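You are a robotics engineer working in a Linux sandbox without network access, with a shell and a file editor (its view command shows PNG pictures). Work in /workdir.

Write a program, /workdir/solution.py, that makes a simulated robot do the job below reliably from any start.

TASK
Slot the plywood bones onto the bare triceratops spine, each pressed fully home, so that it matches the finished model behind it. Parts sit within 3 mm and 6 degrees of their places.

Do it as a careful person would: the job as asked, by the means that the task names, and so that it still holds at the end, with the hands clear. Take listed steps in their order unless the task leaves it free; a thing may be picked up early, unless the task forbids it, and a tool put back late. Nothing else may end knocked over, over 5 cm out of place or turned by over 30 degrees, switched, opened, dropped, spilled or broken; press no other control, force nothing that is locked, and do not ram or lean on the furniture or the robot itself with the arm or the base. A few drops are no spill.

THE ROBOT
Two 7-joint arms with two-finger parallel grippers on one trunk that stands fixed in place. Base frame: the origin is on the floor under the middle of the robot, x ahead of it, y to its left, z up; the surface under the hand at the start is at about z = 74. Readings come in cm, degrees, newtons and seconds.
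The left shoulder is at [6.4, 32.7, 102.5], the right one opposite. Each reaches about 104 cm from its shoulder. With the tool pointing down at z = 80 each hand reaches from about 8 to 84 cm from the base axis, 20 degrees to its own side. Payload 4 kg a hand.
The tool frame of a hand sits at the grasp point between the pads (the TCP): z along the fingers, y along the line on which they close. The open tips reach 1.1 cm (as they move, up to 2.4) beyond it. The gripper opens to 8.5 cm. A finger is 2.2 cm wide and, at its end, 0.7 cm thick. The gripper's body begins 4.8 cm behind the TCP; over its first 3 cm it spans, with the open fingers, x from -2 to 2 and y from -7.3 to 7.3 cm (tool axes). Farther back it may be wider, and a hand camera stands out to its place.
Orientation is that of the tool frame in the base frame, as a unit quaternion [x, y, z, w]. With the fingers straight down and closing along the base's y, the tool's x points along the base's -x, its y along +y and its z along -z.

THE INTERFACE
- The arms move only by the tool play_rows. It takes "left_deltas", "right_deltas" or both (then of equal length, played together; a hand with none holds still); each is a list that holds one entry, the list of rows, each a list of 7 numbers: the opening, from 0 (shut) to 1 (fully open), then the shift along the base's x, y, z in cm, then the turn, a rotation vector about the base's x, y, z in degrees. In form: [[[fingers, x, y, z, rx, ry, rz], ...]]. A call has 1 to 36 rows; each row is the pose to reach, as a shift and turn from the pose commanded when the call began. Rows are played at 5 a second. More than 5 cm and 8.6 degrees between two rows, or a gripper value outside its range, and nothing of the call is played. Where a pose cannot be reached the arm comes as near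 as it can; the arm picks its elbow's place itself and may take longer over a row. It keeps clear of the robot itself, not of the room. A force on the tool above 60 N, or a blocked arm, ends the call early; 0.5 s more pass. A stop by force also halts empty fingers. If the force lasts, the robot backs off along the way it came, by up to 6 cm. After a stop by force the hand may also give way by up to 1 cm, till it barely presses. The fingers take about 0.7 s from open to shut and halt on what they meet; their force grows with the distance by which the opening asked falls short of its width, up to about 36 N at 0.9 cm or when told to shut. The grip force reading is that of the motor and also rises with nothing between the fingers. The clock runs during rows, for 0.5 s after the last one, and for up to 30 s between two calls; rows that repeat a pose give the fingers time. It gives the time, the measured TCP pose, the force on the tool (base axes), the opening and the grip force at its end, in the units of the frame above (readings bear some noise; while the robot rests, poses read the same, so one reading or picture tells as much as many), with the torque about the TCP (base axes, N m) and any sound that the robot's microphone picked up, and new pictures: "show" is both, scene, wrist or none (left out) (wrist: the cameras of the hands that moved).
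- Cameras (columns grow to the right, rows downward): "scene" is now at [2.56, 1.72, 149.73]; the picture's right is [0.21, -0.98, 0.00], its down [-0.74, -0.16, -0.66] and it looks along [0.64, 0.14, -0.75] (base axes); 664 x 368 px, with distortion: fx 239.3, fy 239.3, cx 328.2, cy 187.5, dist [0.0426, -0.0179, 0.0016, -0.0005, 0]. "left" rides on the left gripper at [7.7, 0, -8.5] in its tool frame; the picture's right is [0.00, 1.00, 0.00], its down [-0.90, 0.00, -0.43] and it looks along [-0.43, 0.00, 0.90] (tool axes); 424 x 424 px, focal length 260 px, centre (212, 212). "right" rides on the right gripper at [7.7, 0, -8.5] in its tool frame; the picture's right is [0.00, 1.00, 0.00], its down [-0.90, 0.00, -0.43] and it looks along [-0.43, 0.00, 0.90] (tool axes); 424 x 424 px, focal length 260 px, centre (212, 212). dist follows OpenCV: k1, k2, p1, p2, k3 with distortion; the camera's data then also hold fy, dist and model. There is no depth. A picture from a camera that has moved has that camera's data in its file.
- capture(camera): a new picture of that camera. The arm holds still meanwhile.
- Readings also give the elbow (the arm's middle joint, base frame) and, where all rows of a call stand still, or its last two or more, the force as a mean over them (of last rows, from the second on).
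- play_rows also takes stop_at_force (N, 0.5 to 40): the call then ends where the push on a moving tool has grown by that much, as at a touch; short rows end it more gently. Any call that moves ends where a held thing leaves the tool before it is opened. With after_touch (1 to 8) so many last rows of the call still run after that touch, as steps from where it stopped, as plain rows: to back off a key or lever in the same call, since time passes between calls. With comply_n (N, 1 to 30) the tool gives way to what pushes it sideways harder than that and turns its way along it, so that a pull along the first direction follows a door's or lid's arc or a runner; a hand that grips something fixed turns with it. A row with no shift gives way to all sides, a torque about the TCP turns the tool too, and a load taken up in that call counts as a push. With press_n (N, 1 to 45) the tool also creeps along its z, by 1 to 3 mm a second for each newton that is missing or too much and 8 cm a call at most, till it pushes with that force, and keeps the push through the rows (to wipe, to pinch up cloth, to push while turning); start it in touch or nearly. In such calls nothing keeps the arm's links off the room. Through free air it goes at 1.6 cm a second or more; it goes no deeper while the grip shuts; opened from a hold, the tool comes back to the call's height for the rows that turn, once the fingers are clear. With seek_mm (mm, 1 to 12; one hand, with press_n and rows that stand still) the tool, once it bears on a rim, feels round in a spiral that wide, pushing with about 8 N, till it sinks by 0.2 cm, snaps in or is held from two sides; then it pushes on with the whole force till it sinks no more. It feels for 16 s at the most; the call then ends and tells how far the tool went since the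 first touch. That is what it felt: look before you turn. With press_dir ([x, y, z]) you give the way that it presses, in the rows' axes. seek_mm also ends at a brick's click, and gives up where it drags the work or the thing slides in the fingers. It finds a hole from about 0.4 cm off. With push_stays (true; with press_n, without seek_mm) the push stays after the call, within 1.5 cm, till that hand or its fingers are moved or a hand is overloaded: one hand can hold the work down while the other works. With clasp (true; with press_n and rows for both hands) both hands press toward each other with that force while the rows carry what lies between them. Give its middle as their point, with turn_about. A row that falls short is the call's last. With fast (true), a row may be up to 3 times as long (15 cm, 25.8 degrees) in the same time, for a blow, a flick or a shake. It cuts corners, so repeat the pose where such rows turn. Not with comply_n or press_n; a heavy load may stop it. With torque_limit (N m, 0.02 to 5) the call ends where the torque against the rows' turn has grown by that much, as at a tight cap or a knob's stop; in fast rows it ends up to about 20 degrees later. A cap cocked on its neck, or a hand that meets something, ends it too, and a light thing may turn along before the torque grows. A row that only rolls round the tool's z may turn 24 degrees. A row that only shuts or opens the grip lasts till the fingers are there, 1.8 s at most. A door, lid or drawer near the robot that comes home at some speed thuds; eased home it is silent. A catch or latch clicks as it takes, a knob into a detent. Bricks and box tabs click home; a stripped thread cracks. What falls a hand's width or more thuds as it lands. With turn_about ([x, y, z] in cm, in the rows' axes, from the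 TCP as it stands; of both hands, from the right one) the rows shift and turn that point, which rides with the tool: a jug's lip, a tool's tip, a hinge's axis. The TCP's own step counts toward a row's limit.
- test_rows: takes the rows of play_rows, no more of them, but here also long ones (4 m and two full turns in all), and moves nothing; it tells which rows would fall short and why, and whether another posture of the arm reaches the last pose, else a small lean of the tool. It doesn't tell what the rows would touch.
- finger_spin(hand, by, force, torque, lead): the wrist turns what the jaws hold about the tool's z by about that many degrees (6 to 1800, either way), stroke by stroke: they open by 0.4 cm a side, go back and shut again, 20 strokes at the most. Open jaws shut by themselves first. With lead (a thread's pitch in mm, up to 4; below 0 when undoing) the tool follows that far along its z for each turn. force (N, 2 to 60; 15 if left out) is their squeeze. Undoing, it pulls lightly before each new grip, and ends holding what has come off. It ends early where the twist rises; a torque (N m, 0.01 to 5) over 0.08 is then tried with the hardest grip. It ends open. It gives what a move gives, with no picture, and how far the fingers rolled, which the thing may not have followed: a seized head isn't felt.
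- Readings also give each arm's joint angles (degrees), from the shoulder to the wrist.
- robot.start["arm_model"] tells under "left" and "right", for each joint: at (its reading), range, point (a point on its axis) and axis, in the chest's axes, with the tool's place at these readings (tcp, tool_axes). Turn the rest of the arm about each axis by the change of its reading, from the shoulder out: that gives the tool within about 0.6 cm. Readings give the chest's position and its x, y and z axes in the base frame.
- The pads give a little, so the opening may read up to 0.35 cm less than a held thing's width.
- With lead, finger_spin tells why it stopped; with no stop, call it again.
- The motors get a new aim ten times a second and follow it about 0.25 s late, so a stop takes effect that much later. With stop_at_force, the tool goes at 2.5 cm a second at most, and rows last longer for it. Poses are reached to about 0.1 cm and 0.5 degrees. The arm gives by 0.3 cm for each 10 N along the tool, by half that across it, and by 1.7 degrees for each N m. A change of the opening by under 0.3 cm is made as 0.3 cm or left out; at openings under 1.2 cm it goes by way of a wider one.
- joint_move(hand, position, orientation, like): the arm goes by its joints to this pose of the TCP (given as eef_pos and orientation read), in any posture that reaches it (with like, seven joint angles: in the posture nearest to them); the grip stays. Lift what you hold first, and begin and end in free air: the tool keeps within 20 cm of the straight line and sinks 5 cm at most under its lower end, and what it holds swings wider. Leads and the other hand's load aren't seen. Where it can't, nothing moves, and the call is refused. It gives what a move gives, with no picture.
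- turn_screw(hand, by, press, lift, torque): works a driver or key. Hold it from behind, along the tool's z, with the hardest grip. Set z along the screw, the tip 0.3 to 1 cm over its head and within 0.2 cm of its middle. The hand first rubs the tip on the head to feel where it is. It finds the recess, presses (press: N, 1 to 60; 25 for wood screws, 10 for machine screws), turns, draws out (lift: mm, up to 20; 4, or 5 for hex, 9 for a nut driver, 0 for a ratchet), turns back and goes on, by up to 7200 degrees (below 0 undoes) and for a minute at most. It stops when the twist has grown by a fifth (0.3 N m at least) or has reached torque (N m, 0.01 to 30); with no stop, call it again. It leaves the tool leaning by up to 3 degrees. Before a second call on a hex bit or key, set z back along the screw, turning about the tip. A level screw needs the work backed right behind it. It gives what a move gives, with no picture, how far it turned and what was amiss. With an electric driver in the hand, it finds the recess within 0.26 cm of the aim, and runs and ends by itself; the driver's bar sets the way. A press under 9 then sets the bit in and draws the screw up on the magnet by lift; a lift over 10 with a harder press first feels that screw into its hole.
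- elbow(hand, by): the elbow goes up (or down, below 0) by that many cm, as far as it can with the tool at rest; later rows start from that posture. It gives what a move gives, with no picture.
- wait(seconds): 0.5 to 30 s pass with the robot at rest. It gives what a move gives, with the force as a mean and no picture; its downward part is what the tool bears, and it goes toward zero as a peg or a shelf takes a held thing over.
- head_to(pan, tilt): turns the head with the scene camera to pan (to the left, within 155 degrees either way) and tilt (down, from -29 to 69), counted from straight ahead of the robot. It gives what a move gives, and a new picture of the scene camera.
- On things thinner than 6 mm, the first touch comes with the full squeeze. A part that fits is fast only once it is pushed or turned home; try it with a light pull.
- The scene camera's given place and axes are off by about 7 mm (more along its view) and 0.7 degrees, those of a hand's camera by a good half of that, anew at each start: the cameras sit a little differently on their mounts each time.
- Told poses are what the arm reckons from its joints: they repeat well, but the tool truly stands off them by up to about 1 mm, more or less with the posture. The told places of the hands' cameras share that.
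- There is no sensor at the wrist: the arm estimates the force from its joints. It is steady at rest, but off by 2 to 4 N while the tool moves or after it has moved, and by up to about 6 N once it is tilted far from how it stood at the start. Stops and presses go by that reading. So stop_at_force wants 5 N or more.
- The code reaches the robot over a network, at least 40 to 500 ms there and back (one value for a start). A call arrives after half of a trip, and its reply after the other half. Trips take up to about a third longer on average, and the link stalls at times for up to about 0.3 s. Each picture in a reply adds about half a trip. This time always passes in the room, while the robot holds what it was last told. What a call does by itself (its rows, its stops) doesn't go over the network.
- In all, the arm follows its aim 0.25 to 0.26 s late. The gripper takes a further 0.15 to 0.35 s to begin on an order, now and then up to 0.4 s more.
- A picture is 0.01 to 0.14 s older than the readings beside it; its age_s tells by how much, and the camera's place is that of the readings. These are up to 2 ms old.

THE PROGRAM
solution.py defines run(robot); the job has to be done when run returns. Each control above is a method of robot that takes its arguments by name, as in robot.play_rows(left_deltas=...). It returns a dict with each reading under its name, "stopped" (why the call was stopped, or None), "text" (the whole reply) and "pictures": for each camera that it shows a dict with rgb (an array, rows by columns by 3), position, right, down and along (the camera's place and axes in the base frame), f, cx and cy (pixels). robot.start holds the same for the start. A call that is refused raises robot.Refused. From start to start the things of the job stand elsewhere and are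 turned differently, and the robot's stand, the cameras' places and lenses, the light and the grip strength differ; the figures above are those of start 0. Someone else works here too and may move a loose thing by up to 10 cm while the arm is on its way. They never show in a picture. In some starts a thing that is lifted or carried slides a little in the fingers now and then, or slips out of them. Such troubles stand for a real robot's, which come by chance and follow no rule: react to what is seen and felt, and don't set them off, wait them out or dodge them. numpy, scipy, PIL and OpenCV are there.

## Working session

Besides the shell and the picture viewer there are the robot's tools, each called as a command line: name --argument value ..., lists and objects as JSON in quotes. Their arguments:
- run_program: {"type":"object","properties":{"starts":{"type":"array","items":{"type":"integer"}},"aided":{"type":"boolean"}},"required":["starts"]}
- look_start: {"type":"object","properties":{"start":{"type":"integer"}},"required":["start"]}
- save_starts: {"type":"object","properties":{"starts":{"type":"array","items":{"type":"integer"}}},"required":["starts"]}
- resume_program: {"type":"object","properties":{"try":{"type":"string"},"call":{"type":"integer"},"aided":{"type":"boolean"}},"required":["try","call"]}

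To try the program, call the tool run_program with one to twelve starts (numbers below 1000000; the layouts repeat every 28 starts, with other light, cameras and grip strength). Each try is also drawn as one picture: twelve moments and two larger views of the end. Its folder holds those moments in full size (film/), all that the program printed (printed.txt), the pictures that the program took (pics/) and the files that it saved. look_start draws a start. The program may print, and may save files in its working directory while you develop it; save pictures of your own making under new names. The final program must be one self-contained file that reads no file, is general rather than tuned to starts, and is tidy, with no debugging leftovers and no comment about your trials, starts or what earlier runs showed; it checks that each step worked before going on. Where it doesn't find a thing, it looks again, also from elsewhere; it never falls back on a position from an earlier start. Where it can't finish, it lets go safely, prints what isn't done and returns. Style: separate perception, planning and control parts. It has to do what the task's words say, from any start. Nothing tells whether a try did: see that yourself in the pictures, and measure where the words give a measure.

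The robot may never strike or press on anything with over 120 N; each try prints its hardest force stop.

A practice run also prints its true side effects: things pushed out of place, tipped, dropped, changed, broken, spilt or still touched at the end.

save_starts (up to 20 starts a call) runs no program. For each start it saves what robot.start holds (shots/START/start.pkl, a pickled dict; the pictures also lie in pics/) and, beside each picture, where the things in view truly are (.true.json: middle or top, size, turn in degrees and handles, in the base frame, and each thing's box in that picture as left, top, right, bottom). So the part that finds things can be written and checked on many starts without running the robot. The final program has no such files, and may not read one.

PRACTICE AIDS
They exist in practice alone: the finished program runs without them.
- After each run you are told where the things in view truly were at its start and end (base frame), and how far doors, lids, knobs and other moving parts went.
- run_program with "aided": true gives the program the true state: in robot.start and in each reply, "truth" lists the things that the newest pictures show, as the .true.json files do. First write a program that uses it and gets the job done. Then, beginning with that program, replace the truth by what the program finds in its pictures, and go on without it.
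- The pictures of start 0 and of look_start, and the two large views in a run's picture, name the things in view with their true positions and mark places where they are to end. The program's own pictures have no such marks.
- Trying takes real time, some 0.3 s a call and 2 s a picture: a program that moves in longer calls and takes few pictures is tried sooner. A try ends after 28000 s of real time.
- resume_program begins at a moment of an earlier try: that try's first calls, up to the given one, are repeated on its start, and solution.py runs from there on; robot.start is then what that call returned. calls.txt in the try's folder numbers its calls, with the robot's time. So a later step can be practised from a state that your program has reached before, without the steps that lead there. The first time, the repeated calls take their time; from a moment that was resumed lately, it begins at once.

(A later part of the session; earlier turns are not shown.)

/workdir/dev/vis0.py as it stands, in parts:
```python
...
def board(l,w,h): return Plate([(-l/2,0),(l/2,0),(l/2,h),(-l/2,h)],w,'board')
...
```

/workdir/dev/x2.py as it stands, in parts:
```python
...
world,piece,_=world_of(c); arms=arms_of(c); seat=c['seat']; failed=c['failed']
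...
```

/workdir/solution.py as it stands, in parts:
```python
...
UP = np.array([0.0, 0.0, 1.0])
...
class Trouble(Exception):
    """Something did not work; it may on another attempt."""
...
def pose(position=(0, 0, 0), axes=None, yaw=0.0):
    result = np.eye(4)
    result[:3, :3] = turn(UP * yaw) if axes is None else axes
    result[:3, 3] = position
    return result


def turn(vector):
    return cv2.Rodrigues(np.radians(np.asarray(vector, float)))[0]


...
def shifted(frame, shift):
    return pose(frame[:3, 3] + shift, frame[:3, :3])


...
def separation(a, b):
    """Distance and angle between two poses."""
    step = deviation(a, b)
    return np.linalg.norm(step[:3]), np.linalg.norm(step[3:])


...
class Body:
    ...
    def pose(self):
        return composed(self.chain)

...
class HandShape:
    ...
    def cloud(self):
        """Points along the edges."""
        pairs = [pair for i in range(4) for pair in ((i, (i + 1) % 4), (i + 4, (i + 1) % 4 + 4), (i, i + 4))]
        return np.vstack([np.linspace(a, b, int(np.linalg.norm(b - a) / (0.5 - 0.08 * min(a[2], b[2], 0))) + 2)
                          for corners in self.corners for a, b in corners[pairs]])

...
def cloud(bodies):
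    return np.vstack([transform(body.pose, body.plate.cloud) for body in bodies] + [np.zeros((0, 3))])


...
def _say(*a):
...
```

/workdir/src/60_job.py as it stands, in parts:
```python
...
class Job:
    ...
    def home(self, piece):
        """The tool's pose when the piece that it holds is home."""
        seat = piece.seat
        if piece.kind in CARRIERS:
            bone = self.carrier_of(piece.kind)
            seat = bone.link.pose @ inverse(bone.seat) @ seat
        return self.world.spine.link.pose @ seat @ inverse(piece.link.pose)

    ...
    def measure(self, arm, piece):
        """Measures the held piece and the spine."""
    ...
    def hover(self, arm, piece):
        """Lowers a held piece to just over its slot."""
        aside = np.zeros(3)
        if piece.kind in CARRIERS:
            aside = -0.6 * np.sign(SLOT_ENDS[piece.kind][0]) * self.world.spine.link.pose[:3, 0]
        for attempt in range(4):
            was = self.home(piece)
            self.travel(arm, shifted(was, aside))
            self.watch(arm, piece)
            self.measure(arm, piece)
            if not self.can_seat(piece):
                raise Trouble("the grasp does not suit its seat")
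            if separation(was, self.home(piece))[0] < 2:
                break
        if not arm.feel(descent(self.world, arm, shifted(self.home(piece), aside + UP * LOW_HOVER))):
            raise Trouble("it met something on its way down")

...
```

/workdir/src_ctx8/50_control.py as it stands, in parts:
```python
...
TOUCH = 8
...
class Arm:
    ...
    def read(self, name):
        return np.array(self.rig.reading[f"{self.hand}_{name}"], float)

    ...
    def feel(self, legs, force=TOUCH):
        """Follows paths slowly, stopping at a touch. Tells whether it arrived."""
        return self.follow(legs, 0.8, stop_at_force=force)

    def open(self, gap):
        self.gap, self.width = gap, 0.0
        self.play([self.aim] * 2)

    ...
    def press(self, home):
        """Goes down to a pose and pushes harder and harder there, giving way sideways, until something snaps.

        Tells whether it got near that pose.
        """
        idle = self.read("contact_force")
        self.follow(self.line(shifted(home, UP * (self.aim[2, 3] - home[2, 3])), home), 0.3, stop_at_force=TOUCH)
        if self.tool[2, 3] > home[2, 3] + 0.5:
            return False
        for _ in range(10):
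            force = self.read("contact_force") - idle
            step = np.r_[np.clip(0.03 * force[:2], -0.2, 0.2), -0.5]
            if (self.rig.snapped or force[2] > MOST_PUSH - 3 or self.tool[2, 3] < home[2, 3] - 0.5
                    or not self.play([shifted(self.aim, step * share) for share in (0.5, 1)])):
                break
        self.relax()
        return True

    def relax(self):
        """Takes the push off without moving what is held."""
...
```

```bash
cd /workdir && cat dev/d2.py dev/d3.py | head -70; cat src/36_strays.py; grep -h -A9 "> press" runs/016_start110/trace.txt | grep "#" | cut -c1-120 | head -40
```

```text
# practice only: lets pieces go on the way, to practise getting them back
DROP_CHANCE = 0.3
_play, _take = Arm.play, Job.take


def _dropping_take(self, step):
    if "rng" not in _STATE:
        _STATE["rng"] = np.random.default_rng(int(self.rig.reading["t"] * 1000))
    rng = _STATE["rng"]
    _STATE["fuse"] = None
    _take(self, step)
    if rng.random() < DROP_CHANCE:
        _STATE["fuse"] = int(rng.choice([rng.integers(1, 9), rng.integers(1, 30)]))


def _dropping_play(self, poses, **options):
    if self.width and _STATE.get("fuse") is not None:
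        if _STATE["fuse"] < len(poses[:30]) and not options:
            cut, _STATE["fuse"] = _STATE["fuse"], None
            poses = (poses + poses[-1:] * 3)[:cut + 3]
            rows = [np.r_[0.2 * (i >= cut), t[:3, 3] - self.aim[:3, 3], turn_vector(t[:3, :3] @ self.aim[:3, :3].T)].tolist() for i, t in enumerate(poses)]
            _say("DROP")
            self.rig.call("play_rows", **{self.hand + "_deltas": [rows + rows[-1:] * 2]})
            self.aim = self.link.pose = self.tool
            return _play(self, [self.aim] * 3)
        _STATE["fuse"] = max(_STATE["fuse"] - len(poses), 0)
    return _play(self, poses, **options)


Job.take, Arm.play = _dropping_take, _dropping_play
# practice only: leaves some pieces unpressed and some loose ones ungripped, to practise the fingertip moves
_press, _real_pickup = Arm.press, plan_pickup


def _lazy_press(self, home):
    if self.width and _STATE["rng"].random() < 0.35:
        _say("LAZY")
        self.follow(self.line(shifted(home, UP * (self.aim[2, 3] - home[2, 3])), shifted(home, UP * 0.25)), 0.3, stop_at_force=5)
        return self.tool[2, 3] < home[2, 3] + 0.6
    return _press(self, home)


def plan_pickup(world, arms, piece, seat, failed):
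    if not failed and piece.middle[2] < 83 and abs(piece.pose[2, 2]) < 0.97 and _STATE["rng"].random() < 0.5:
        _say("FORCED DRAG")
        return None
    return _real_pickup(world, arms, piece, seat, failed)


Arm.press = _lazy_press
# How each colour looks beside the table's, as (log red/green, log blue/green, log brightness):
# its middle, how far light and shade move it either way, and its scatter.
LOOKS = {"rim": ((0.34, -0.42, -0.3), (0.07, -0.12, -0.3), (0.045, 0.07, 0.22)),
         "brown": ((0.41, -0.5, -0.12), (0.08, -0.09, -0.38), (0.04, 0.05, 0.2)),
         "pale": ((0.05, -0.19, 0.5), (0.08, -0.15, -0.37), (0.035, 0.05, 0.22)),
         "yellow": ((0.21, -0.95, 0.25), (0.08, -0.18, -0.35), (0.06, 0.12, 0.28)),
         "orange": ((0.53, -0.65, 0.0), (0.17, -0.15, -0.45), (0.06, 0.1, 0.24)),
         "green": ((-0.26, -0.55, 0.1), (0.04, -0.1, -0.5), (0.1, 0.11, 0.3)),
         "blue": ((-0.36, 0.33, 0.0), (0.14, -0.09, -0.3), (0.1, 0.1, 0.38))}
SCATTER = {"table": (0.03, 0.035, 0.25), "wood": (0.04, 0.05, 0.2), "grey": (0.04, 0.06, 1), "ply": (0.07, 0.1, 0.35)}
STRAY_STEPS = (7, 5, 4, 3, 2, 2)
CERTAIN = 0.62
OVEREXPOSED = 232


def nearest_shade(shade, colour):
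    """The shade of that colour which comes nearest to this one."""
    middle, way, scatter = (np.array(values, np.float32) for values in LOOKS[colour])
    share = ((shade - middle) / scatter ** 2) @ way / ((way / scatter) ** 2).sum()
    return middle + np.clip(share, -1, 1)[..., None] * way


def unclipped(view, colour):
    """The view's shades, with overexposed channels set as that colour would have them."""
    brightest = np.subtract(*LOOKS[colour][:2], dtype=np.float32)
    tint = np.insert(brightest[:2], 1, 0)
    logs = np.insert(view.shade[..., :2], 1, 0, 2) + view.shade[..., 2:]
    clipped = (view.rgb > OVEREXPOSED) & (colour not in ("rim", "brown"))
    red, green, blue = np.moveaxis(np.where(clipped, (logs - tint).max(2, keepdims=True) + tint, logs), 2, 0)
    return np.dstack([red - green, blue - green, np.where(clipped.any(2), brightest[2], green)])


def colour_cost(view, colour):
    shade, scatter = unclipped(view, colour), np.float32(LOOKS[colour][2])
    return (((shade - nearest_shade(shade, colour)) / scatter) ** 2).sum(2) + 2 * np.log(scatter.prod()) + 1.5


class Clue:
    """For each pixel of a view, how strongly it speaks for (1) or against (-1) a stray piece."""

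    def __init__(self, world, view, piece):
        self.view, bodies = view, world.bodies()
        labels, nearness = (image[1::FINE, 1::FINE] for image in render(view, bodies))
        pixels = np.stack(np.meshgrid(*map(np.arange, view.mask.shape[::-1])), -1)
        rays = np.insert((pixels - view.centre) / view.focal, 2, 1, -1) @ view.pose[:3, :3].T
        to_table = (view.pose[2, 3] - TABLE_HEIGHT) / np.maximum(-rays[..., 2], 1e-3)
        self.depth = np.minimum(to_table, 1 / np.maximum(nearness, 1e-4)).astype(np.float32)
        on_table = world.inside_table(view.pose[:3, 3] + rays * to_table[..., None]) > 1.5
        counts = (view.mask > 0) & ((labels > 0) | on_table)

        expected, scatter = np.zeros_like(view.shade), np.zeros_like(view.shade) + np.float32(SCATTER["table"])
        for label in np.unique(labels[counts]):
            here = labels == label
            shade, plate = np.median(view.shade[here & counts], 0), bodies[(int(label) - 1) // FACES].plate
            if label and plate.colour in LOOKS:
                expected[here] = nearest_shade(shade, plate.rim if label % FACES else plate.colour)
                scatter[here] = SCATTER["ply"]
            else:
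                expected[here], scatter[here] = shade, SCATTER[plate.colour if label else "table"]
        near = np.ones((5, 5), np.uint8)
        scatter = cv2.dilate(scatter, near)
        off = view.shade - np.clip(view.shade, cv2.erode(expected, near), cv2.dilate(expected, near))
        surprise = np.minimum(((off / scatter) ** 2).sum(2), 16)
        face, rim = (np.clip((surprise + 2 * np.log(scatter.prod(2)) - colour_cost(view, colour)) / 6, -1, 1)
                     for colour in (piece.plate.colour, "rim"))
        self.map = (np.maximum(face, np.minimum(np.maximum(rim, surprise / 4 - 3.8), 0.3)) * counts).astype(np.float32)

    def at(self, points, blur):
        """What the view says of these points; nothing where they are hidden."""
        rows = points.reshape(-1, points.shape[-2], 3)
        hidden = transform(inverse(self.view.pose), rows)[..., 2] > self.view.sample(self.depth, rows) + 0.6
        return (self.view.sample(cv2.GaussianBlur(self.map, (0, 0), blur), rows) * ~hidden).reshape(points.shape[:-1])


def lattice(low, high, step):
    return np.stack(np.meshgrid(*(np.arange(a, b + step / 2, step) for a, b in zip(low, high)), indexing="ij"), -1)


def likely_places(world, clues, lost_at):
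    """The few places over the table to which the clues point most."""
    points = lattice((*world.table_top.min(0), TABLE_HEIGHT + 0.6), (*world.table_top.max(0), TABLE_HEIGHT + 15), 0.8)
    said = np.array([clue.at(points, 1.0) for clue in clues])
    total = said.sum(0).clip(0)
    agreed = (2 * total / np.maximum(np.abs(said).sum(0), 1) - 1).clip(0) * total * said.max(0) ** 2
    score = gaussian_filter(agreed, 2, mode="constant")
    score /= 1 + np.linalg.norm(points[..., :2] - lost_at[:2], axis=-1) / 25
    for _ in range(3):
        best = np.unravel_index(score.argmax(), score.shape)
        if score[best] > 0.01:
            yield points[best]
        score[np.linalg.norm(points - points[best], axis=-1) < 6] = 0


@functools.cache
def attitudes(symmetric):
    """Rotations that cover all the ways in which a plate may lie, in groups with the same normal."""
    groups = []
    for slope in np.arange(0, 91 if symmetric else 181, 15):
        for side in np.linspace(0, 360, int(24 * np.sin(np.radians(slope))) + 1, endpoint=False):
            tipped = turn(UP * side) @ turn((90 + slope, 0, 0))
            groups.append([tipped @ turn((0, spin, 0)) for spin in range(0, 360, 12)])
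    return np.array(groups)


def stray_guesses(world, clues, piece, place):
    """The poses near a place in which a piece best covers what the clues show, the best first."""
    step, reach, pad = 0.4, 11, 14
    points = lattice(place - step * (reach + pad), place + step * (reach + pad), step)
    buried = world.above_ground(points) < -0.2
    volumes = np.array([np.where(buried, -1, clue.at(points, 1.5)) for clue in clues], np.float32)
    sights = np.array([unit(place - clue.view.pose[:3, 3]) for clue in clues])
    spots = np.insert(piece.plate.inner_points(0.55), 1, 0, 1) - piece.plate.middle

    def weights(axes):
        return np.abs(sights @ axes[:, 1]).astype(np.float32) + 0.15

    def score(frame):
        cells = ((transform(frame, spots) - points[0, 0, 0]) / step).T
        return weights(frame[:3, :3]) @ [map_coordinates(volume, cells, order=1).mean() for volume in volumes]

    rough = []
    for group in attitudes(piece.kind not in CARRIERS):
        volume = np.tensordot(weights(group[0]), volumes, 1)
        windows = np.lib.stride_tricks.sliding_window_view(volume, (2 * reach + 1,) * 3)
        for axes in group:
            sums = windows[tuple((np.round(spots @ axes.T / step).astype(int) + pad).T)].sum(0)
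            best = np.array(np.unravel_index(sums.argmax(), sums.shape))
            rough.append((sums.max(), pose(points[tuple(best + pad)], axes)))
    guesses = []
    for frame in distinct(piece.kind, rough, 16):
        for size in (1, 1, 0.5, 0.5, 0.25):
            for move in np.vstack([np.eye(6), -np.eye(6)]) * size:
                frame = max(frame, frame @ pose(0.3 * move[:3], turn(6 * move[3:])), key=score)
        guesses.append((score(frame), frame))
    return [(score(frame), frame @ pose(-piece.plate.middle)) for frame in distinct(piece.kind, guesses, 7)]


def outline_guesses(board, views, piece):
    """The poses, flat on a board, in which a bone's outline best follows edges; its colour may pass for wood."""
    step, top, plate = 0.15, board.fixed[0], piece.plate
    corner = top.plate.high + (4, 4, PLY)
    points = transform(top.pose, lattice(corner * (-1, -1, 1), corner, step)[:, :, 0])
    tensor = 0
    for view in views:
        image = view.sample(np.log(cv2.GaussianBlur(view.rgb, (0, 0), 0.7) + 3), points)
        gx, gy = (cv2.Sobel(image, cv2.CV_32F, *order) for order in ((0, 1), (1, 0)))
        xx, xy, yy = (gx * gx).sum(2), (gx * gy).sum(2), (gy * gy).sum(2)
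        tensor += np.array([xx - yy, 2 * xy]) * view.sample(view.mask, points) / (xx + yy + 0.1)
    sides = np.roll(plate.border, -1, 0) - plate.border
    rated = []
    for yaw in range(0, 360, 4):
        axes = turn(UP * yaw) @ turn((90, 0, 0))
        flat, reach = axes[:2, ::2], int(np.linalg.norm(plate.high - plate.middle) / step) + 2
        cells = np.round((plate.border + sides / 2 - plate.middle[::2]) @ flat.T / step).astype(int) + reach
        doubled = -((sides @ flat.T) @ (1, 1j)) ** 2 / np.linalg.norm(sides, axis=1)
        kernels = np.zeros((2, 2 * reach + 1, 2 * reach + 1), np.float32)
        kernels[:, cells[:, 0], cells[:, 1]] = doubled.real, doubled.imag
        score = sum(cv2.filter2D(layer, -1, kernel, borderType=cv2.BORDER_CONSTANT)
                    for layer, kernel in zip(tensor, kernels))
        best = np.unravel_index(score.argmax(), score.shape)
        rated.append((score[best], pose(points[best] - UP * PLY / 2, top.pose[:3, :3] @ axes) @ pose(-plate.middle)))
    return distinct(piece.kind, rated, 2)


def distinct(kind, rated, count):
    """The best of the rated poses that are not alike."""
    kept = []
    for _, frame in sorted(rated, key=lambda entry: -entry[0]):
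        if len(kept) == count:
            break
        if not any(np.all(np.array(separation(same, old)) < (1, 22)) for old in kept for same in equivalents(kind, frame)):
            kept.append(frame)
    return kept


def locate_stray(world, piece, clues, lost_at, usual):
    """Puts a lost piece where the clues most suggest that it lies. Returns how well its edges bear that out.

    usual are poses into which it may have dropped straight down.
    """
    def showing(point):
        return [clue for clue in clues if clue.view.shows(point)][-6:]

    def scenes(guess):
        piece.link.pose, views = guess, [clue.view for clue in showing(transform(guess, piece.plate.middle))]
        return [(view.around(piece.middle, 8), world.bodies() + [piece]) for view in views if len(views) > 1]

    def fitted(guess, whatever_colour=SURE):
        seen = scenes(guess)
        found = fit(seen, {piece.link: LOOSE_PLAY, **{view.slack: PAIR_PLAY for view, _ in seen}}, STRAY_STEPS)
        rating, face = support(found, [piece]), transform(piece.pose, piece.plate.dots[::7])
        if seen and rating < whatever_colour:
            colour = np.mean([clue.at(face, 1.0) for clue in showing(transform(guess, piece.plate.middle))])
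            rating *= min(1 + 0.6 * colour, 1)
        amount = sum(edges.agreement().sum() for edges in found if edges.body is piece)
        for view, _ in seen:
            view.slack.pose = np.eye(4)
        return rating * amount, rating, piece.link.pose

    def glance(guess):
        return support([edges for scene in scenes(guess) for edges in match(*scene, 3)], [piece])

    rough = [(score / (2 + rank), guess) for rank, place in enumerate(likely_places(world, clues, lost_at))
             if len(showing(place)) > 1 for score, guess in stray_guesses(world, showing(place), piece, place)]
    best = 0, 0, piece.link.pose
    for guess in distinct(piece.kind, rough, 10) + usual:
        if best[1] < CERTAIN:
            best = max(best, fitted(guess), key=by_first)
    for board in [*world.holders, world.spine]:
        views = [clue.view for clue in showing(board.link.pose[:3, 3])]
        if best[1] < SURE and len(views) > 1 and piece.kind not in CARRIERS:
            best = max(best, *(fitted(guess, FAIR) for guess in outline_guesses(board, views, piece)), key=by_first)
    if piece.kind == "frill" and 0.2 < best[1] < CERTAIN:
        middle = transform(best[2], piece.plate.middle)
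        spun = [turned_about(best[2], best[2][:3, 1] * angle, middle) for angle in range(15, 360, 15)]
        best = max(best, *map(fitted, sorted(spun, key=glance)[-3:]), key=by_first)
    _, rating, piece.link.pose = best
    return rating
      #50 t152 l 16r [71.19  4.71 89.66] F [0.4 0.  1. ] gap 0.61 [16, 60, -16, 38, 7, 76, 38] 
      #51 t153 l 2r [71.2   4.72 89.64] F [-1.4  1.   7.3] gap 0.61 [16, 60, -16, 38, 7, 75, 38] 
      #52 t154 l 2r [71.19  4.74 89.54] F [-1.9  1.3 12.6] gap 0.61 [16, 60, -16, 39, 7, 75, 38]  heard: snap
      #53 t155 l 4r [71.2   4.73 89.55] F [ 0.9 -0.2  1. ] gap 0.61 [16, 60, -16, 39, 8, 75, 38] 
    #54 t157 l 2r [71.2   4.73 89.54] F [ 1.1 -0.3  0.6] gap 1.48 [16, 60, -16, 39, 8, 75, 38] 
      #71 t198 l 16r [61.39 -0.64 89.61] F [0.6 0.8 3.7] gap 0.61 [26, 55, -14, 47, 12, 79, 26] 
      #72 t199 l 2r [61.39 -0.65 89.59] F [-1.3  2.3  9.9] gap 0.61 [26, 55, -14, 47, 12, 79, 26] 
      #73 t200 l 2r [61.32 -0.62 89.51] F [-2.1  1.3 14.9] gap 0.61 [26, 55, -14, 48, 12, 78, 26]  heard: snap
      #74 t202 l 5r [61.32 -0.62 89.51] F [ 0.7 -0.1  2.4] gap 0.61 [26, 55, -14, 48, 12, 78, 26] 
    #75 t203 l 2r [61.32 -0.62 89.5 ] F [0.4 0.1 1.9] gap 1.48 [26, 55, -14, 48, 12, 78, 26] 
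      #127 t343 r 17r [75.41  2.91 86.07] F [ 0.4 -0.3  1. ] gap 0.61 [27, 67, -1, 28, 1, 70, 0] 
      #128 t344 r 2r [75.4   2.91 86.06] F [ 1.6 -0.2  5.3] gap 0.61 [27, 67, -1, 29, 1, 69, 0] 
      #129 t345 r 2r [75.4   2.9  85.97] F [-0.3 -1.3 10.1] gap 0.61 [27, 67, -1, 30, 1, 68, -1] 
      #130 t346 r 2r [75.4   2.89 85.92] F [-3.  -2.7 15.3] gap 0.61 [27, 66, -1, 30, 1, 68, -1] 
      #131 t348 r 2r [75.38  2.89 85.9 ] F [-1.5 -2.9 18.8] gap 0.61 [27, 66, -1, 32, 1, 66, -1] 
      #132 t348 r 2r [75.37  2.88 85.89] F [-1.9 -2.6 23.1] gap 0.61 [27, 65, -1, 33, 1, 65, -1] 
      #133 t350 r 2r [75.36  2.88 85.85] F [-1.7 -2.2 26.6] gap 0.61 [27, 65, -1, 34, 1, 64, -1] 
      #134 t351 r 2r [75.41  2.9  85.54] F [-1.1 -2.3 27.9] gap 0.61 [27, 65, -1, 35, 1, 63, -1] 
      #135 t352 r 2r [75.4   2.89 85.52] F [-1.9 -2.4 32.7] gap 0.61 [27, 65, -1, 36, 1, 62, -1] 
      #154 t404 r 18r [72.21  9.12 85.79] F [ 1.2 -0.4  2.6] gap 0.61 [32, 68, -2, 27, 4, 70, -7] 
      #155 t405 r 2r [72.21  9.13 85.74] F [ 0.1 -1.1  7.9] gap 0.61 [32, 68, -2, 27, 4, 70, -7] 
      #156 t406 r 2r [72.2   9.11 85.63] F [ 0.2 -1.1 10.7] gap 0.61 [32, 68, -2, 28, 4, 69, -7] 
      #157 t407 r 2r [72.19  9.1  85.59] F [-2.5 -3.  15.5] gap 0.61 [32, 67, -2, 29, 4, 68, -7] 
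      #158 t408 r 2r [72.18  9.09 85.58] F [-2.1 -2.3 20. ] gap 0.61 [32, 67, -2, 30, 4, 67, -7] 
      #159 t409 r 2r [72.16  9.07 85.57] F [-3.  -2.7 24.2] gap 0.61 [32, 66, -2, 31, 4, 66, -7] 
      #160 t410 r 2r [72.15  9.07 85.52] F [-3.2 -2.7 28.7] gap 0.61 [32, 66, -2, 32, 4, 65, -7] 
      #161 t411 r 2r [72.14  9.07 85.53] F [-3.  -2.3 32.2] gap 0.61 [32, 66, -2, 33, 4, 64, -7] 
      #162 t412 r 2r [72.14  9.05 85.59] F [-0.1 -0.8  3.1] gap 0.61 [32, 65, -2, 34, 4, 64, -7] STOP stopped in row 2 (
      #171 t430 r 9r [68.94  7.51 89.  ] F [-1.1 -0.3  3.1] gap 0.0 [40, 57, 7, 46, 7, 61, -40] 
      #172 t431 r 2r [68.92  7.5  88.98] F [-1.  -1.5  6. ] gap 0.0 [40, 57, 7, 47, 7, 60, -40] 
      #173 t432 r 2r [68.9   7.54 88.96] F [-2.4 -3.  12. ] gap 0.0 [40, 57, 7, 47, 7, 59, -40] 
      #174 t433 r 2r [68.88  7.52 88.93] F [-1.9 -1.9 17.5] gap 0.0 [40, 56, 7, 48, 7, 58, -40] 
      #175 t434 r 2r [68.87  7.52 88.83] F [-2.  -2.6 22.3] gap 0.0 [40, 56, 7, 49, 7, 57, -40]  heard: snap
      #176 t436 r 8r [68.88  7.52 88.87] F [-2.5 -2.4  3.8] gap 0.0 [40, 56, 8, 49, 7, 58, -40] 
      #192 t478 r 17r [61.28 -4.48 84.92] F [-0.3 -1.2  3.4] gap 0.61 [24, 52, -6, 61, 5, 67, -2] 
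      #193 t478 r 2r [61.27 -4.49 84.89] F [-3.3 -2.8 11.1] gap 0.61 [24, 52, -6, 61, 5, 66, -2] 
      #194 t480 r 2r [61.26 -4.49 84.87] F [-3.3 -3.5 16.4] gap 0.61 [24, 52, -6, 62, 5, 66, -2] 
      #195 t481 r 2r [61.28 -4.51 84.74] F [-0.9 -2.5 19.6] gap 0.61 [24, 52, -6, 62, 5, 65, -2]  heard: snap
      #196 t482 r 6r [61.28 -4.51 84.75] F [ 0.7 -0.8  3.5] gap 0.61 [24, 52, -6, 62, 5, 66, -2] 
    #197 t484 r 2r [61.28 -4.51 84.67] F [ 0.9 -1.   0.1] gap 1.48 [24, 52, -7, 62, 5, 65, -2] 
```

```bash
cd /workdir && python3 - <<'EOF'
p='src/50_control.py'; s=open(p).read()
s=s.replace('''        Tells whether it got near that pose.
        """
        idle = self.read("contact_force")
''','''        Tells whether it got near that pose and came to bear there.
        """
        idle, bore = self.read("contact_force"), False
''')
s=s.replace('''            force = self.read("contact_force") - idle
            step = np.r_[np.clip(0.03 * force[:2], -0.2, 0.2), -0.5]
''','''            force = self.read("contact_force") - idle
            bore, step = bore or force[2] > TOUCH, np.r_[np.clip(0.03 * force[:2], -0.2, 0.2), -0.5]
''')
s=s.replace('''        self.relax()
        return True

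    def relax''','''        self.relax()
        return bore

    def relax''')
open(p,'w').write(s)
p='src/60_job.py'; s=open(p).read()
old='''                was = self.home(piece)
                self.measure(arm, piece)
                if separation(was, self.home(piece))[0] < 0.35:
                    break
                arm.feel('''
new='''                was = self.home(piece)
                self.measure(arm, piece)
                change = separation(was, self.home(piece))[0]
                if change < 0.35:
                    break
                if change > 2:
                    raise Trouble("it is no longer over its slot")
                arm.feel('''
assert old in s
s=s.replace(old,new)
open(p,'w').write(s)
EOF
cat > dev/d4.py <<'EOF'
# practice only: falsifies the believed places, which is the same as if someone had moved the boards
_d4 = {"blind": 0}
_sight4, _hover4, _measure4, _take4 = Job.sight, Job.hover, Job.measure, Job.take


def _rng4(job):
    if "rng" not in _d4:
        _d4["rng"] = np.random.default_rng(int(job.rig.reading["t"] * 1000))
    return _d4["rng"]


def _falsify(job, board):
    rng, was = _rng4(job), board.link.pose
    for _ in range(50):
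        new = shifted(was, rng.uniform(3, 10) * turn(UP * rng.uniform(0, 360))[:, 0]) @ pose(yaw=rng.normal(0, 4))
        board.link.pose = new
        others = cKDTree(cloud([b for o in job.world.boards if o is not board for b in o.fixed[:2]] + [job.world.plinth])[:, :2])
        if others.query(cloud(board.fixed[:2])[:, :2])[0].min() > 2 and new[0, 3] < max(was[0, 3] + 1, 64):
            _say("DROP moved", board.name, (new - was)[:2, 3])
            return True
    board.link.pose = was
    return False


def _sight(self, arm, board, tool):
    r = _sight4(self, arm, board, tool)
    if r and _d4.pop("armed", False):
        _falsify(self, board)
    return r


def _take(self, step):
    luck = _rng4(self).random()
    _d4["armed"], _d4["spine"] = luck < 0.15, 0.15 < luck < 0.33
    return _take4(self, step)


def _hover(self, arm, piece):
    if _d4.pop("spine", False) and _falsify(self, self.world.spine):
        _d4["blind"] = int(_rng4(self).integers(0, 3))
        _say("DROP blind", _d4["blind"])
    return _hover4(self, arm, piece)


def _measure(self, arm, piece):
    if _d4["blind"]:
        _d4["blind"] -= 1
        return
    return _measure4(self, arm, piece)


Job.sight, Job.hover, Job.measure, Job.take = _sight, _hover, _measure, _take
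EOF
python3 dev/build.py dev/d4.py && tail -5 solution.py
```

```text
2969 lines
        return
    return _measure4(self, arm, piece)


Job.sight, Job.hover, Job.measure, Job.take = _sight, _hover, _measure, _take
```

run_program --starts '[109,112,113,114,115,116,117,118]' --aided true

```text
start 109: the program ran to its end; ended at 747 s after 277 calls; force stops 0; side effects: none; picture: runs/017_start109/film.png
truly, at the start (base frame, cm): dinosaur spine middle [48.3, -6.2, 80.8], turned 174.0 degrees; middle rib middle [57.1, 23.1, 78.1], turned -161.0 degrees; long rib middle [61.0, 25.2, 78.9], turned -161.0 degrees; short rib middle [52.9, 21.7, 77.4], turned -161.0 degrees; brown hip bone middle [64.1, 16.2, 77.3], turned -161.0 degrees; green hind leg middle [56.7, -32.4, 79.6], turned -90.0 degrees; green hind leg middle [56.8, -40.4, 79.6], turned -90.0 degrees; yellow shoulder bone middle [59.9, 14.7, 77.3], turned -161.0 degrees; blue foreleg middle [51.7, -32.4, 79.3], turned -90.0 degrees; blue foreleg middle [51.8, -40.4, 79.3], turned -90.0 degrees; orange frill middle [55.9, 12.9, 77.7], turned -161.0 degrees; leg holder middle [54.3, -36.4, 74.9], turned -90.0 degrees; bone holder middle [58.6, 18.5, 74.9], turned -71.0 degrees
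truly, at the end (base frame, cm): dinosaur spine middle [48.3, -6.2, 80.8], turned 174.0 degrees; middle rib middle [51.9, -6.5, 85.4], turned 175.0 degrees; long rib middle [49.1, -6.2, 84.6], turned 175.0 degrees; short rib middle [46.3, -6.0, 85.8], turned 174.0 degrees; brown hip bone middle [54.6, -6.8, 86.1], turned 174.0 degrees; green hind leg middle [55.1, -10.4, 81.8], turned 174.0 degrees; green hind leg middle [55.8, -3.4, 81.8], turned 174.0 degrees; yellow shoulder bone middle [43.5, -5.7, 85.6], turned 174.0 degrees; blue foreleg middle [42.2, -9.0, 81.4], turned 174.0 degrees; blue foreleg middle [42.9, -2.1, 81.4], turned 174.0 degrees; orange frill middle [40.1, -5.3, 86.1], turned 174.0 degrees; leg holder middle [54.2, -36.4, 74.9], turned -90.0 degrees
hind leg: the fingers did not find it in its holder
middle rib: the piece slipped out of the left hand
done 10 CPU 141 calls 277 t 747.2

start 112: the program ran to its end; ended at 805 s after 287 calls; force stops 0; side effects: none; picture: runs/017_start112/film.png
truly, at the start (base frame, cm): dinosaur spine middle [68.0, 10.4, 80.8], turned -164.0 degrees; middle rib middle [66.1, 39.8, 78.1], turned 160.0 degrees; long rib middle [70.5, 38.9, 78.9], turned 160.0 degrees; short rib middle [62.0, 41.3, 77.4], turned 160.0 degrees; brown hip bone middle [67.2, 30.0, 77.3], turned 160.0 degrees; green hind leg middle [64.6, -10.8, 79.6], turned -94.0 degrees; green hind leg middle [64.0, -18.8, 79.6], turned -94.0 degrees; yellow shoulder bone middle [63.1, 31.5, 77.3], turned 160.0 degrees; blue foreleg middle [59.6, -10.4, 79.3], turned -94.0 degrees; blue foreleg middle [59.0, -18.4, 79.3], turned -94.0 degrees; orange frill middle [58.8, 32.6, 77.7], turned 160.0 degrees; bone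 holder middle [64.5, 35.3, 74.9], turned -110.0 degrees; leg holder middle [61.8, -14.6, 74.9], turned -94.0 degrees
truly, at the end (base frame, cm): dinosaur spine middle [64.4, 10.9, 80.8], turned -164.0 degrees; middle rib middle [67.8, 11.9, 85.4], turned 16.0 degrees; long rib middle [65.1, 11.1, 84.6], turned 16.0 degrees; short rib middle [62.5, 10.4, 85.8], turned 16.0 degrees; brown hip bone middle [70.5, 12.7, 86.1], turned 16.0 degrees; green hind leg middle [70.4, 16.3, 81.8], turned -164.0 degrees; green hind leg middle [72.3, 9.6, 81.8], turned -164.0 degrees; yellow shoulder bone middle [59.8, 9.6, 85.6], turned 16.0 degrees; blue foreleg middle [57.9, 12.7, 81.4], turned -164.0 degrees; blue foreleg middle [59.8, 6.0, 81.4], turned -164.0 degrees; orange frill middle [56.5, 8.6, 86.1], turned 16.0 degrees
done 10 CPU 124 calls 287 t 804.5

start 113: the program ran to its end; ended at 2190 s after 549 calls; force stops 0; side effects: none; picture: runs/017_start113/film.png
truly, at the start (base frame, cm): dinosaur spine middle [57.8, -3.2, 80.8], turned 2.0 degrees; middle rib middle [49.9, 25.5, 78.1], turned -147.0 degrees; long rib middle [53.2, 28.5, 78.9], turned -147.0 degrees; short rib middle [46.2, 23.1, 77.4], turned -147.0 degrees; brown hip bone middle [58.3, 20.5, 77.3], turned -147.0 degrees; green hind leg middle [71.4, -29.5, 79.6], turned -64.0 degrees; green hind leg middle [74.9, -36.7, 79.6], turned -64.0 degrees; yellow shoulder bone middle [54.6, 18.1, 77.3], turned -147.0 degrees; blue foreleg middle [66.9, -31.6, 79.3], turned -64.0 degrees; blue foreleg middle [70.4, -38.8, 79.3], turned -64.0 degrees; orange frill middle [51.2, 15.3, 77.7], turned -147.0 degrees; bone holder middle [52.5, 21.4, 74.9], turned -57.0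 degrees
truly, at the end (base frame, cm): dinosaur spine middle [57.8, -3.2, 80.8], turned 2.0 degrees; middle rib middle [54.2, -3.4, 85.4], turned -177.0 degrees; long rib middle [57.0, -3.2, 84.6], turned -178.0 degrees; short rib middle [59.8, -3.1, 85.8], turned -178.0 degrees; brown hip bone middle [51.4, -3.5, 86.1], turned -177.0 degrees; green hind leg middle [50.4, 0.0, 81.8], turned 3.0 degrees; green hind leg middle [50.7, -7.0, 81.8], turned 2.0 degrees; yellow shoulder bone middle [62.6, -3.0, 85.6], turned -178.0 degrees; blue foreleg middle [63.7, -6.5, 81.4], turned 3.0 degrees; blue foreleg middle [63.4, 0.5, 81.4], turned 3.0 degrees; orange frill middle [51.2, 15.3, 77.7], turned -148.0 degrees
shoulder bone: the fingers did not find it in its holder
hind leg: the fingers did not find it in its holder
foreleg: the fingers did not find it in its holder
middle rib: it is no longer over its slot
long rib: it met something on its way down
long rib: it met something on its way down
frill: the fingers did not find it in its holder
frill: it is lost
frill: it is lost
frill: it is lost
Not done: a frill is not on the spine.
done 9 CPU 849 calls 549 t 2190.2

start 114: the program ran to its end; ended at 694 s after 292 calls; force stops 0; side effects: none; picture: runs/017_start114/film.png
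truly, at the start (base frame, cm): dinosaur spine middle [59.0, -4.0, 80.8], turned -178.0 degrees; middle rib middle [69.0, 39.1, 78.1], turned 160.0 degrees; long rib middle [73.4, 38.3, 78.9], turned 160.0 degrees; short rib middle [64.9, 40.6, 77.4], turned 160.0 degrees; brown hip bone middle [70.2, 29.4, 77.3], turned 160.0 degrees; green hind leg middle [67.7, -28.4, 79.6], turned -113.0 degrees; green hind leg middle [64.5, -35.7, 79.6], turned -113.0 degrees; yellow shoulder bone middle [66.0, 30.8, 77.3], turned 160.0 degrees; blue foreleg middle [63.1, -26.4, 79.3], turned -113.0 degrees; blue foreleg middle [59.9, -33.8, 79.3], turned -113.0 degrees; orange frill middle [61.7, 31.9, 77.7], turned 160.0 degrees; leg holder middle [63.8, -31.0, 74.9], turned -113.0 degrees; bone holder middle [67.4, 34.6, 74.9], turned -110.0 degrees
truly, at the end (base frame, cm): dinosaur spine middle [59.1, -4.0, 80.8], turned -178.0 degrees; middle rib middle [62.6, -3.8, 85.4], turned 2.0 degrees; long rib middle [59.8, -4.0, 84.6], turned 2.0 degrees; short rib middle [57.0, -4.0, 85.8], turned 3.0 degrees; brown hip bone middle [65.4, -3.7, 86.1], turned 2.0 degrees; green hind leg middle [66.1, -0.2, 81.8], turned -178.0 degrees; green hind leg middle [66.4, -7.2, 81.8], turned -178.0 degrees; yellow shoulder bone middle [54.2, -4.2, 85.6], turned 2.0 degrees; blue foreleg middle [53.1, -0.7, 81.4], turned -178.0 degrees; blue foreleg middle [53.4, -7.7, 81.4], turned -178.0 degrees; orange frill middle [50.8, -4.3, 86.1], turned 2.0 degrees
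hind leg: it met something on its way down
hind leg: it met something on its way down
middle rib: it is no longer over its slot
done 10 CPU 112 calls 292 t 693.8

start 115: the program ran to its end; ended at 656 s after 264 calls; force stops 0; side effects: none; picture: runs/017_start115/film.png
truly, at the start (base frame, cm): dinosaur spine middle [61.2, -5.6, 80.8], turned -64.0 degrees; middle rib middle [59.6, 28.3, 78.1], turned -171.0 degrees; long rib middle [63.8, 29.7, 78.9], turned -171.0 degrees; short rib middle [55.3, 27.6, 77.4], turned -171.0 degrees; brown hip bone middle [65.3, 20.3, 77.3], turned -171.0 degrees; green hind leg middle [57.6, -32.8, 79.6], turned -101.0 degrees; green hind leg middle [56.1, -40.6, 79.6], turned -101.0 degrees; yellow shoulder bone middle [60.9, 19.6, 77.3], turned -171.0 degrees; blue foreleg middle [52.7, -31.8, 79.3], turned -101.0 degrees; blue foreleg middle [51.2, -39.7, 79.3], turned -101.0 degrees; orange frill middle [56.7, 18.5, 77.7], turned -171.0 degrees; bone holder middle [60.3, 23.6, 74.9], turned -81.0 degrees; leg holder middle [54.4, -36.2, 74.9], turned -101.0 degrees
truly, at the end (base frame, cm): dinosaur spine middle [61.2, -5.7, 80.8], turned -64.0 degrees; middle rib middle [59.7, -2.5, 85.4], turned -64.0 degrees; long rib middle [60.9, -5.0, 84.6], turned -63.0 degrees; short rib middle [62.1, -7.5, 85.8], turned -64.0 degrees; brown hip bone middle [58.4, 0.0, 86.1], turned -64.0 degrees; green hind leg middle [54.9, -0.7, 81.8], turned -64.0 degrees; green hind leg middle [61.2, 2.4, 81.8], turned -64.0 degrees; yellow shoulder bone middle [63.4, -10.0, 85.6], turned -63.0 degrees; blue foreleg middle [60.7, -12.4, 81.4], turned -63.0 degrees; blue foreleg middle [66.9, -9.3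, 81.4], turned -63.0 degrees; orange frill middle [64.9, -13.1, 86.1], turned 116.0 degrees; leg holder middle [54.3, -36.2, 74.9], turned -101.0 degrees
hip bone: the piece slipped out of the left hand
done 10 CPU 104 calls 264 t 655.9

start 116: the program ran to its end; ended at 924 s after 320 calls; force stops 0; side effects: none; picture: runs/017_start116/film.png
truly, at the start (base frame, cm): dinosaur spine middle [64.6, -10.3, 80.8], turned 12.0 degrees; middle rib middle [55.8, 24.3, 78.1], turned 140.0 degrees; long rib middle [59.6, 22.1, 78.9], turned 140.0 degrees; short rib middle [52.4, 27.1, 77.4], turned 140.0 degrees; brown hip bone middle [53.6, 14.8, 77.3], turned 140.0 degrees; green hind leg middle [60.4, -31.5, 79.6], turned -82.0 degrees; green hind leg middle [61.5, -39.4, 79.6], turned -82.0 degrees; yellow shoulder bone middle [50.2, 17.6, 77.3], turned 140.0 degrees; blue foreleg middle [55.4, -32.2, 79.3], turned -82.0 degrees; blue foreleg middle [56.6, -40.1, 79.3], turned -82.0 degrees; orange frill middle [46.5, 20.0, 77.7], turned 140.0 degrees; bone holder middle [52.7, 20.6, 74.9], turned -130.0 degrees; leg holder middle [58.5, -35.8, 74.9], turned -82.0 degrees
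truly, at the end (base frame, cm): dinosaur spine middle [64.6, -10.3, 80.8], turned 12.0 degrees; middle rib middle [61.2, -11.1, 85.4], turned 12.0 degrees; long rib middle [63.9, -10.5, 84.6], turned 12.0 degrees; short rib middle [66.7, -9.9, 85.8], turned -168.0 degrees; brown hip bone middle [58.4, -11.6, 86.1], turned -168.0 degrees; green hind leg middle [58.3, -15.2, 81.8], turned 12.0 degrees; green hind leg middle [56.9, -8.4, 81.8], turned 12.0 degrees; yellow shoulder bone middle [69.4, -9.3, 85.6], turned -168.0 degrees; blue foreleg middle [71.0, -12.6, 81.4], turned 12.0 degrees; blue foreleg middle [69.6, -5.7, 81.4], turned 12.0 degrees; orange frill middle [72.7, -8.6, 86.1], turned 12.0 degrees; leg holder middle [58.4, -35.8, 74.9], turned -82.0 degrees
hip bone: the fingers did not find it in its holder
shoulder bone: the fingers did not find it in its holder
foreleg: the fingers did not find it in its holder
middle rib: the fingers did not find it in its holder
done 10 CPU 159 calls 320 t 924.1

start 117: the program ran to its end; ended at 922 s after 334 calls; force stops 0; side effects: none; picture: runs/017_start117/film.png
truly, at the start (base frame, cm): dinosaur spine middle [50.4, 17.3, 80.8], turned 157.0 degrees; middle rib middle [46.1, 46.9, 78.1], turned -154.0 degrees; long rib middle [49.8, 49.4, 78.9], turned -154.0 degrees; short rib middle [42.1, 44.9, 77.4], turned -154.0 degrees; brown hip bone middle [53.9, 40.9, 77.3], turned -154.0 degrees; green hind leg middle [51.4, -20.4, 79.6], turned -125.0 degrees; green hind leg middle [46.8, -27.0, 79.6], turned -125.0 degrees; yellow shoulder bone middle [49.9, 38.9, 77.3], turned -154.0 degrees; blue foreleg middle [47.3, -17.5, 79.3], turned -125.0 degrees; blue foreleg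 middle [42.8, -24.1, 79.3], turned -125.0 degrees; orange frill middle [46.2, 36.6, 77.7], turned -154.0 degrees; bone holder middle [48.2, 42.5, 74.9], turned -64.0 degrees; leg holder middle [47.1, -22.2, 74.9], turned -125.0 degrees
truly, at the end (base frame, cm): dinosaur spine middle [50.4, 17.3, 80.8], turned 157.0 degrees; middle rib middle [53.7, 16.0, 85.4], turned -23.0 degrees; long rib middle [51.1, 17.1, 84.6], turned 158.0 degrees; short rib middle [48.5, 18.1, 85.8], turned -23.0 degrees; brown hip bone middle [56.3, 14.9, 86.1], turned 157.0 degrees; green hind leg middle [58.4, 17.8, 81.8], turned 158.0 degrees; green hind leg middle [55.7, 11.3, 81.8], turned 157.0 degrees; yellow shoulder bone middle [46.0, 19.2, 85.6], turned 157.0 degrees; blue foreleg middle [46.4, 22.8, 81.4], turned 157.0 degrees; blue foreleg middle [43.7, 16.3, 81.4], turned 157.0 degrees; orange frill middle [42.8, 20.5, 86.1], turned 157.0 degrees; bone holder middle [48.1, 42.5, 74.9], turned -64.0 degrees; leg holder middle [47.0, -22.2, 74.9], turned -125.0 degrees
hind leg: it met something on its way down
foreleg: the fingers did not find it in its holder
middle rib: the fingers did not find it in its holder
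middle rib: the grasp does not suit its seat
short rib: the fingers did not find it in its holder
done 10 CPU 179 calls 334 t 922.4

start 118: the program ran to its end; ended at 793 s after 264 calls; force stops 0; side effects: none; picture: runs/017_start118/film.png
truly, at the start (base frame, cm): dinosaur spine middle [58.1, 5.8, 80.8], turned -105.0 degrees; middle rib middle [65.7, 39.5, 78.1], turned 152.0 degrees; long rib middle [69.9, 38.1, 78.9], turned 152.0 degrees; short rib middle [61.8, 41.6, 77.4], turned 152.0 degrees; brown hip bone middle [65.4, 29.7, 77.3], turned 152.0 degrees; green hind leg middle [67.3, -21.8, 79.6], turned -61.0 degrees; green hind leg middle [71.2, -28.9, 79.6], turned -61.0 degrees; yellow shoulder bone middle [61.6, 31.8, 77.3], turned 152.0 degrees; blue foreleg middle [62.9, -24.2, 79.3], turned -61.0 degrees; blue foreleg middle [66.8, -31.2, 79.3], turned -61.0 degrees; orange frill middle [57.4, 33.4, 77.7], turned 152.0 degrees; bone holder middle [63.4, 35.3, 74.9], turned -118.0 degrees; leg holder middle [67.0, -26.5, 74.9], turned -61.0 degrees; finished model middle [91.1, 5.2, 90.6], turned -116.0 degrees
truly, at the end (base frame, cm): dinosaur spine middle [58.1, 5.7, 80.8], turned -105.0 degrees; middle rib middle [59.1, 9.2, 85.4], turned 75.0 degrees; long rib middle [58.3, 6.5, 84.6], turned 75.0 degrees; short rib middle [57.6, 3.8, 85.8], turned 75.0 degrees; brown hip bone middle [59.8, 11.9, 86.1], turned 75.0 degrees; green hind leg middle [63.4, 11.8, 81.8], turned -105.0 degrees; green hind leg middle [56.6, 13.6, 81.8], turned -105.0 degrees; yellow shoulder bone middle [56.9, 1.1, 85.6], turned 75.0 degrees; blue foreleg middle [60.0, -0.8, 81.4], turned -105.0 degrees; blue foreleg middle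 [53.3, 1.1, 81.4], turned -105.0 degrees; orange frill middle [56.0, -2.2, 86.1], turned 75.0 degrees; bone holder middle [63.6, 35.2, 74.9], turned -118.0 degrees
hip bone: it is no longer over its slot
hind leg: it is no longer over its slot
short rib: it is no longer over its slot
done 10 CPU 133 calls 264 t 792.8
```

```bash
cd /workdir; n=$(grep -n "advance  frill" runs/017_start113/trace.txt | head -1 | cut -d: -f1); sed -n "$n,+130p" runs/017_start113/trace.txt | cut -c1-170
```

```text
> advance  frill
  > take  frill
    > untwist 
    > sight  right bone holder [51.1 15.3 80.6]
      #290 t883 l 19r [ 35.26  51.98 105.  ] F [ 0.4  0.5 -0.7] gap 1.47 [-35, 6, -2, 99, 0, 74, 0] 
      #291 t888 r 21r [49.67  0.38 96.54] F [ 1.1 -1.8  0.8] gap 8.51 [30, 25, -2, 94, -12, 43, -40] 
      #292 t893 r 22r [51.07 15.18 93.94] F [ 1.6 -0.8  0.2] gap 8.51 [40, 57, -25, 37, 21, 89, 68] 
      #293 capture {'camera': 'right'}
      > locate  bone holder  
        fit [0.63] slack [-0.    0.   -0.01 -0.   -0.   -0.  ]
        bone holder [52.5  21.51 73.98] -57.5 ERR [0.1  0.11] -0.5
        = True cpu 0.4
      =  cpu 0.5
    DROP moved bone holder [5.15 2.9 ]
    > pinch  right [56.1 18.3 80.6]
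      #294 t896 r 2r [51.07 15.18 93.98] F [ 1.6 -0.8  0.2] gap 1.98 [40, 57, -25, 37, 21, 89, 68] 
      #295 t905 r 35r [56.1  18.28 80.67] F [ 1.2 -2.2  1.2] gap 1.98 [42, 75, -22, 21, 22, 85, 70] 
      #296 t907 r 2r [56.1  18.29 80.69] F [ 1.2 -2.2  1.2] gap 0.0 [42, 75, -22, 21, 22, 85, 70] 
      #297 t909 r 2r [56.11 18.28 80.7 ] F [ 1.3 -2.1  1.2] gap 1.98 [42, 75, -22, 21, 22, 85, 70] 
      > withdraw  right
        #298 t912 r 13r [56.01 18.13 93.99] F [ 0.3 -2.  -0.5] gap 1.98 [43, 67, -22, 14, 21, 96, 72] 
      = False cpu 0.0
    TROUBLE the fingers did not find it in its holder
  TROUBLE the fingers did not find it in its holder
PRINT frill: the fingers did not find it in its holder
> recover 
  > get_clear  left
  > get_clear  right
    #299 t914 r 3r [55.93 18.1  94.11] F [ 0.  -1.8  0.6] gap 1.98 [42, 65, -22, 18, 20, 93, 71] 
  > untwist 
> advance  frill
  > search  frill
    > observe  frill   
      #300 t920 r 24r [ 36.31 -48.68 104.48] F [ 1.  -0.6  0.1] gap 1.98 [-16, 5, 12, 102, -1, 73, 4] 
      #301 t921 r 4r [ 35.32 -52.06 105.04] F [0.9 0.  0. ] gap 1.98 [-20, 6, 15, 99, -2, 75, 2] 
      #302 t925 l 11r [ 53.88  16.98 108.09] F [ 0.   0.6 -0.6] gap 8.51 [13, 19, -26, 84, 32, 72, -75] 
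      #303 capture {'camera': 'left'}
      > locate  bone holder  
        fit [0.72] slack [ 0.  0. -0. -0.  0.  0.]
        bone holder [57.52 24.69 74.  ] -57.3 ERR [5.12 3.29] -0.3
        = True cpu 0.2
      > locate  spine  
        fit [0.66] slack [-0.    0.   -0.01 -0.01 -0.   -0.  ]
        spine [57.88 -3.33 73.98] 2.5 ERR [ 0.08 -0.13] 0.5
        = True cpu 1.0
    > examine  frill   
      > observe  frill   
        #304 t931 l 15r [44.52 23.04 95.89] F [1.1 1.  0.1] gap 8.51 [1, 11, -12, 114, -2, 44, -131] 
        #305 capture {'camera': 'left'}
        > locate  bone holder  
          fit [0.7] slack [ 0. -0.  0.  0.  0.  0.]
          bone holder [57.4  24.66 74.  ] -57.1 ERR [5.   3.26] -0.1
          = True cpu 0.4
        > locate  spine  
          fit [0.6] slack [-0.   -0.    0.    0.01 -0.   -0.  ]
          spine [57.93 -3.39 74.  ] 2.5 ERR [ 0.13 -0.19] 0.5
          = True cpu 1.1
      > observe  frill   
        #306 t938 l 20r [46.58 13.61 95.92] F [ 0.1  1.5 -1.4] gap 8.51 [3, 29, -41, 94, 27, 66, -28] 
        #307 t942 l 16r [47.96  7.29 95.83] F [-0.2  1.2 -0.5] gap 8.51 [9, 46, -58, 76, 44, 90, 53] 
        #308 capture {'camera': 'left'}
        > locate  bone holder  
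          fit [0.63] slack [-0.   -0.    0.    0.01 -0.   -0.  ]
          bone holder [57.53 24.78 74.01] -57.2 ERR [5.13 3.38] -0.2
          = True cpu 0.3
        > locate  spine  
          fit [0.63] slack [ 0.    0.   -0.   -0.01  0.01  0.01]
          spine [57.88 -3.15 74.  ] 2.5 ERR [0.08 0.05] 0.5
          = True cpu 0.8
      > locate_stray  frill   
        stray 0.28 [58.59 17.45 75.73] normal [ 0.04 -0.05  1.  ] ERR [ 7.39  2.15 -1.97] tilt 94/0
        = 0.2825595475399166 cpu 12.5
      > observe  frill   
        #309 t958 l 7r [49.67 14.56 93.93] F [ 0.  -0.2 -0.1] gap 8.51 [-18, 42, -74, 101, 56, 67, 78] 
        #310 t961 l 0relbow [49.68 14.56 93.88] F [ 0.5  0.8 -1. ] gap 8.51 [-1, 27, -39, 101, 30, 51, 98] 
        #311 capture {'camera': 'left'}
        > locate  bone holder  
          fit [0.69] slack [ 0. -0.  0.  0. -0. -0.]
          bone holder [57.53 24.77 74.  ] -57.2 ERR [5.13 3.37] -0.2
          = True cpu 0.3
        > locate  spine  
          fit [0.56] slack [ 0.   -0.    0.    0.01  0.01  0.01]
          spine [58.   -3.28 74.01] 2.5 ERR [ 0.2  -0.08] 0.5
          = True cpu 0.8
      > observe  frill   
        #312 t967 l 17r [66.04 15.43 94.48] F [-2.2  1.  -0.1] gap 8.51 [8, 59, -15, 32, 4, 99, 28] 
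        #313 capture {'camera': 'left'}
        > locate  bone holder  
          fit [0.7] slack [-0.   -0.    0.    0.01 -0.    0.  ]
          bone holder [57.48 24.73 74.01] -57.2 ERR [5.08 3.33] -0.2
          = True cpu 0.3
        > locate  spine  
          fit [0.59] slack [ 0.    0.   -0.01 -0.   -0.01 -0.01]
          spine [57.73 -3.31 73.98] 2.4 ERR [-0.07 -0.11] 0.4
          = True cpu 0.8
      > locate_stray  frill   
        stray 0.28 [58.51 17.24 75.66] normal [-0.01 -0.04  1.  ] ERR [ 7.31  1.94 -2.04] tilt 92/0
        = 0.27775155117031813 cpu 16.8
      > observe  frill   
        #314 t990 l 15r [62.5  25.2  93.96] F [-0.4  0.5 -0.8] gap 8.51 [2, 40, 1, 70, -13, 70, -42] 
        #315 capture {'camera': 'left'}
        > locate  bone holder  
          fit [0.7] slack [ 0.  0. -0. -0. -0. -0.]
          bone holder [57.5  24.68 74.  ] -57.2 ERR [5.1  3.28] -0.2
          = True cpu 0.3
        > locate  spine  
          fit [0.58] slack [-0.   -0.    0.    0.01 -0.01 -0.01]
          spine [57.79 -3.48 74.01] 2.7 ERR [-0.01 -0.28] 0.7
          = True cpu 1.1
      > observe  frill   
        #316 t994 l 5r [62.32 33.11 94.85] F [-1.8  1.   0.8] gap 8.51 [-13, 42, 0, 68, -24, 77, -40] 
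        #317 capture {'camera': 'left'}
        > locate  bone holder  
          fit [0.59] slack [-0. -0.  0.  0. -0. -0.]
          bone holder [57.47 24.68 74.01] -57.1 ERR [5.07 3.28] -0.1
          = True cpu 0.4
        > locate  spine  
          fit [0.62] slack [-0.   -0.01  0.01  0.03 -0.01  0.  ]
          spine [57.8  -3.51 74.02] 2.5 ERR [-0.   -0.31] 0.5
          = True cpu 1.0
      > locate_stray  frill   
        stray 0.24 [58.37 17.26 75.69] normal [0.04 0.01 1.  ] ERR [ 7.17  1.96 -2.01] tilt 89/0
        = 0.23719707839755333 cpu 21.9
      =  cpu 61.0
    > observe  frill   
      #318 t1020 l 10r [ 65.81  13.69 105.15] F [-0.3  1.5 -1.5] gap 8.51 [33, 35, 10, 62, 15, 70, -59] 
      #319 capture {'camera': 'left'}
      > locate  bone holder  
        fit [0.64] slack [-0. -0.  0.  0.  0.  0.]
        bone holder [57.49 24.66 74.  ] -57.0 ERR [5.09 3.26] 0.0
        = True cpu 0.3
```

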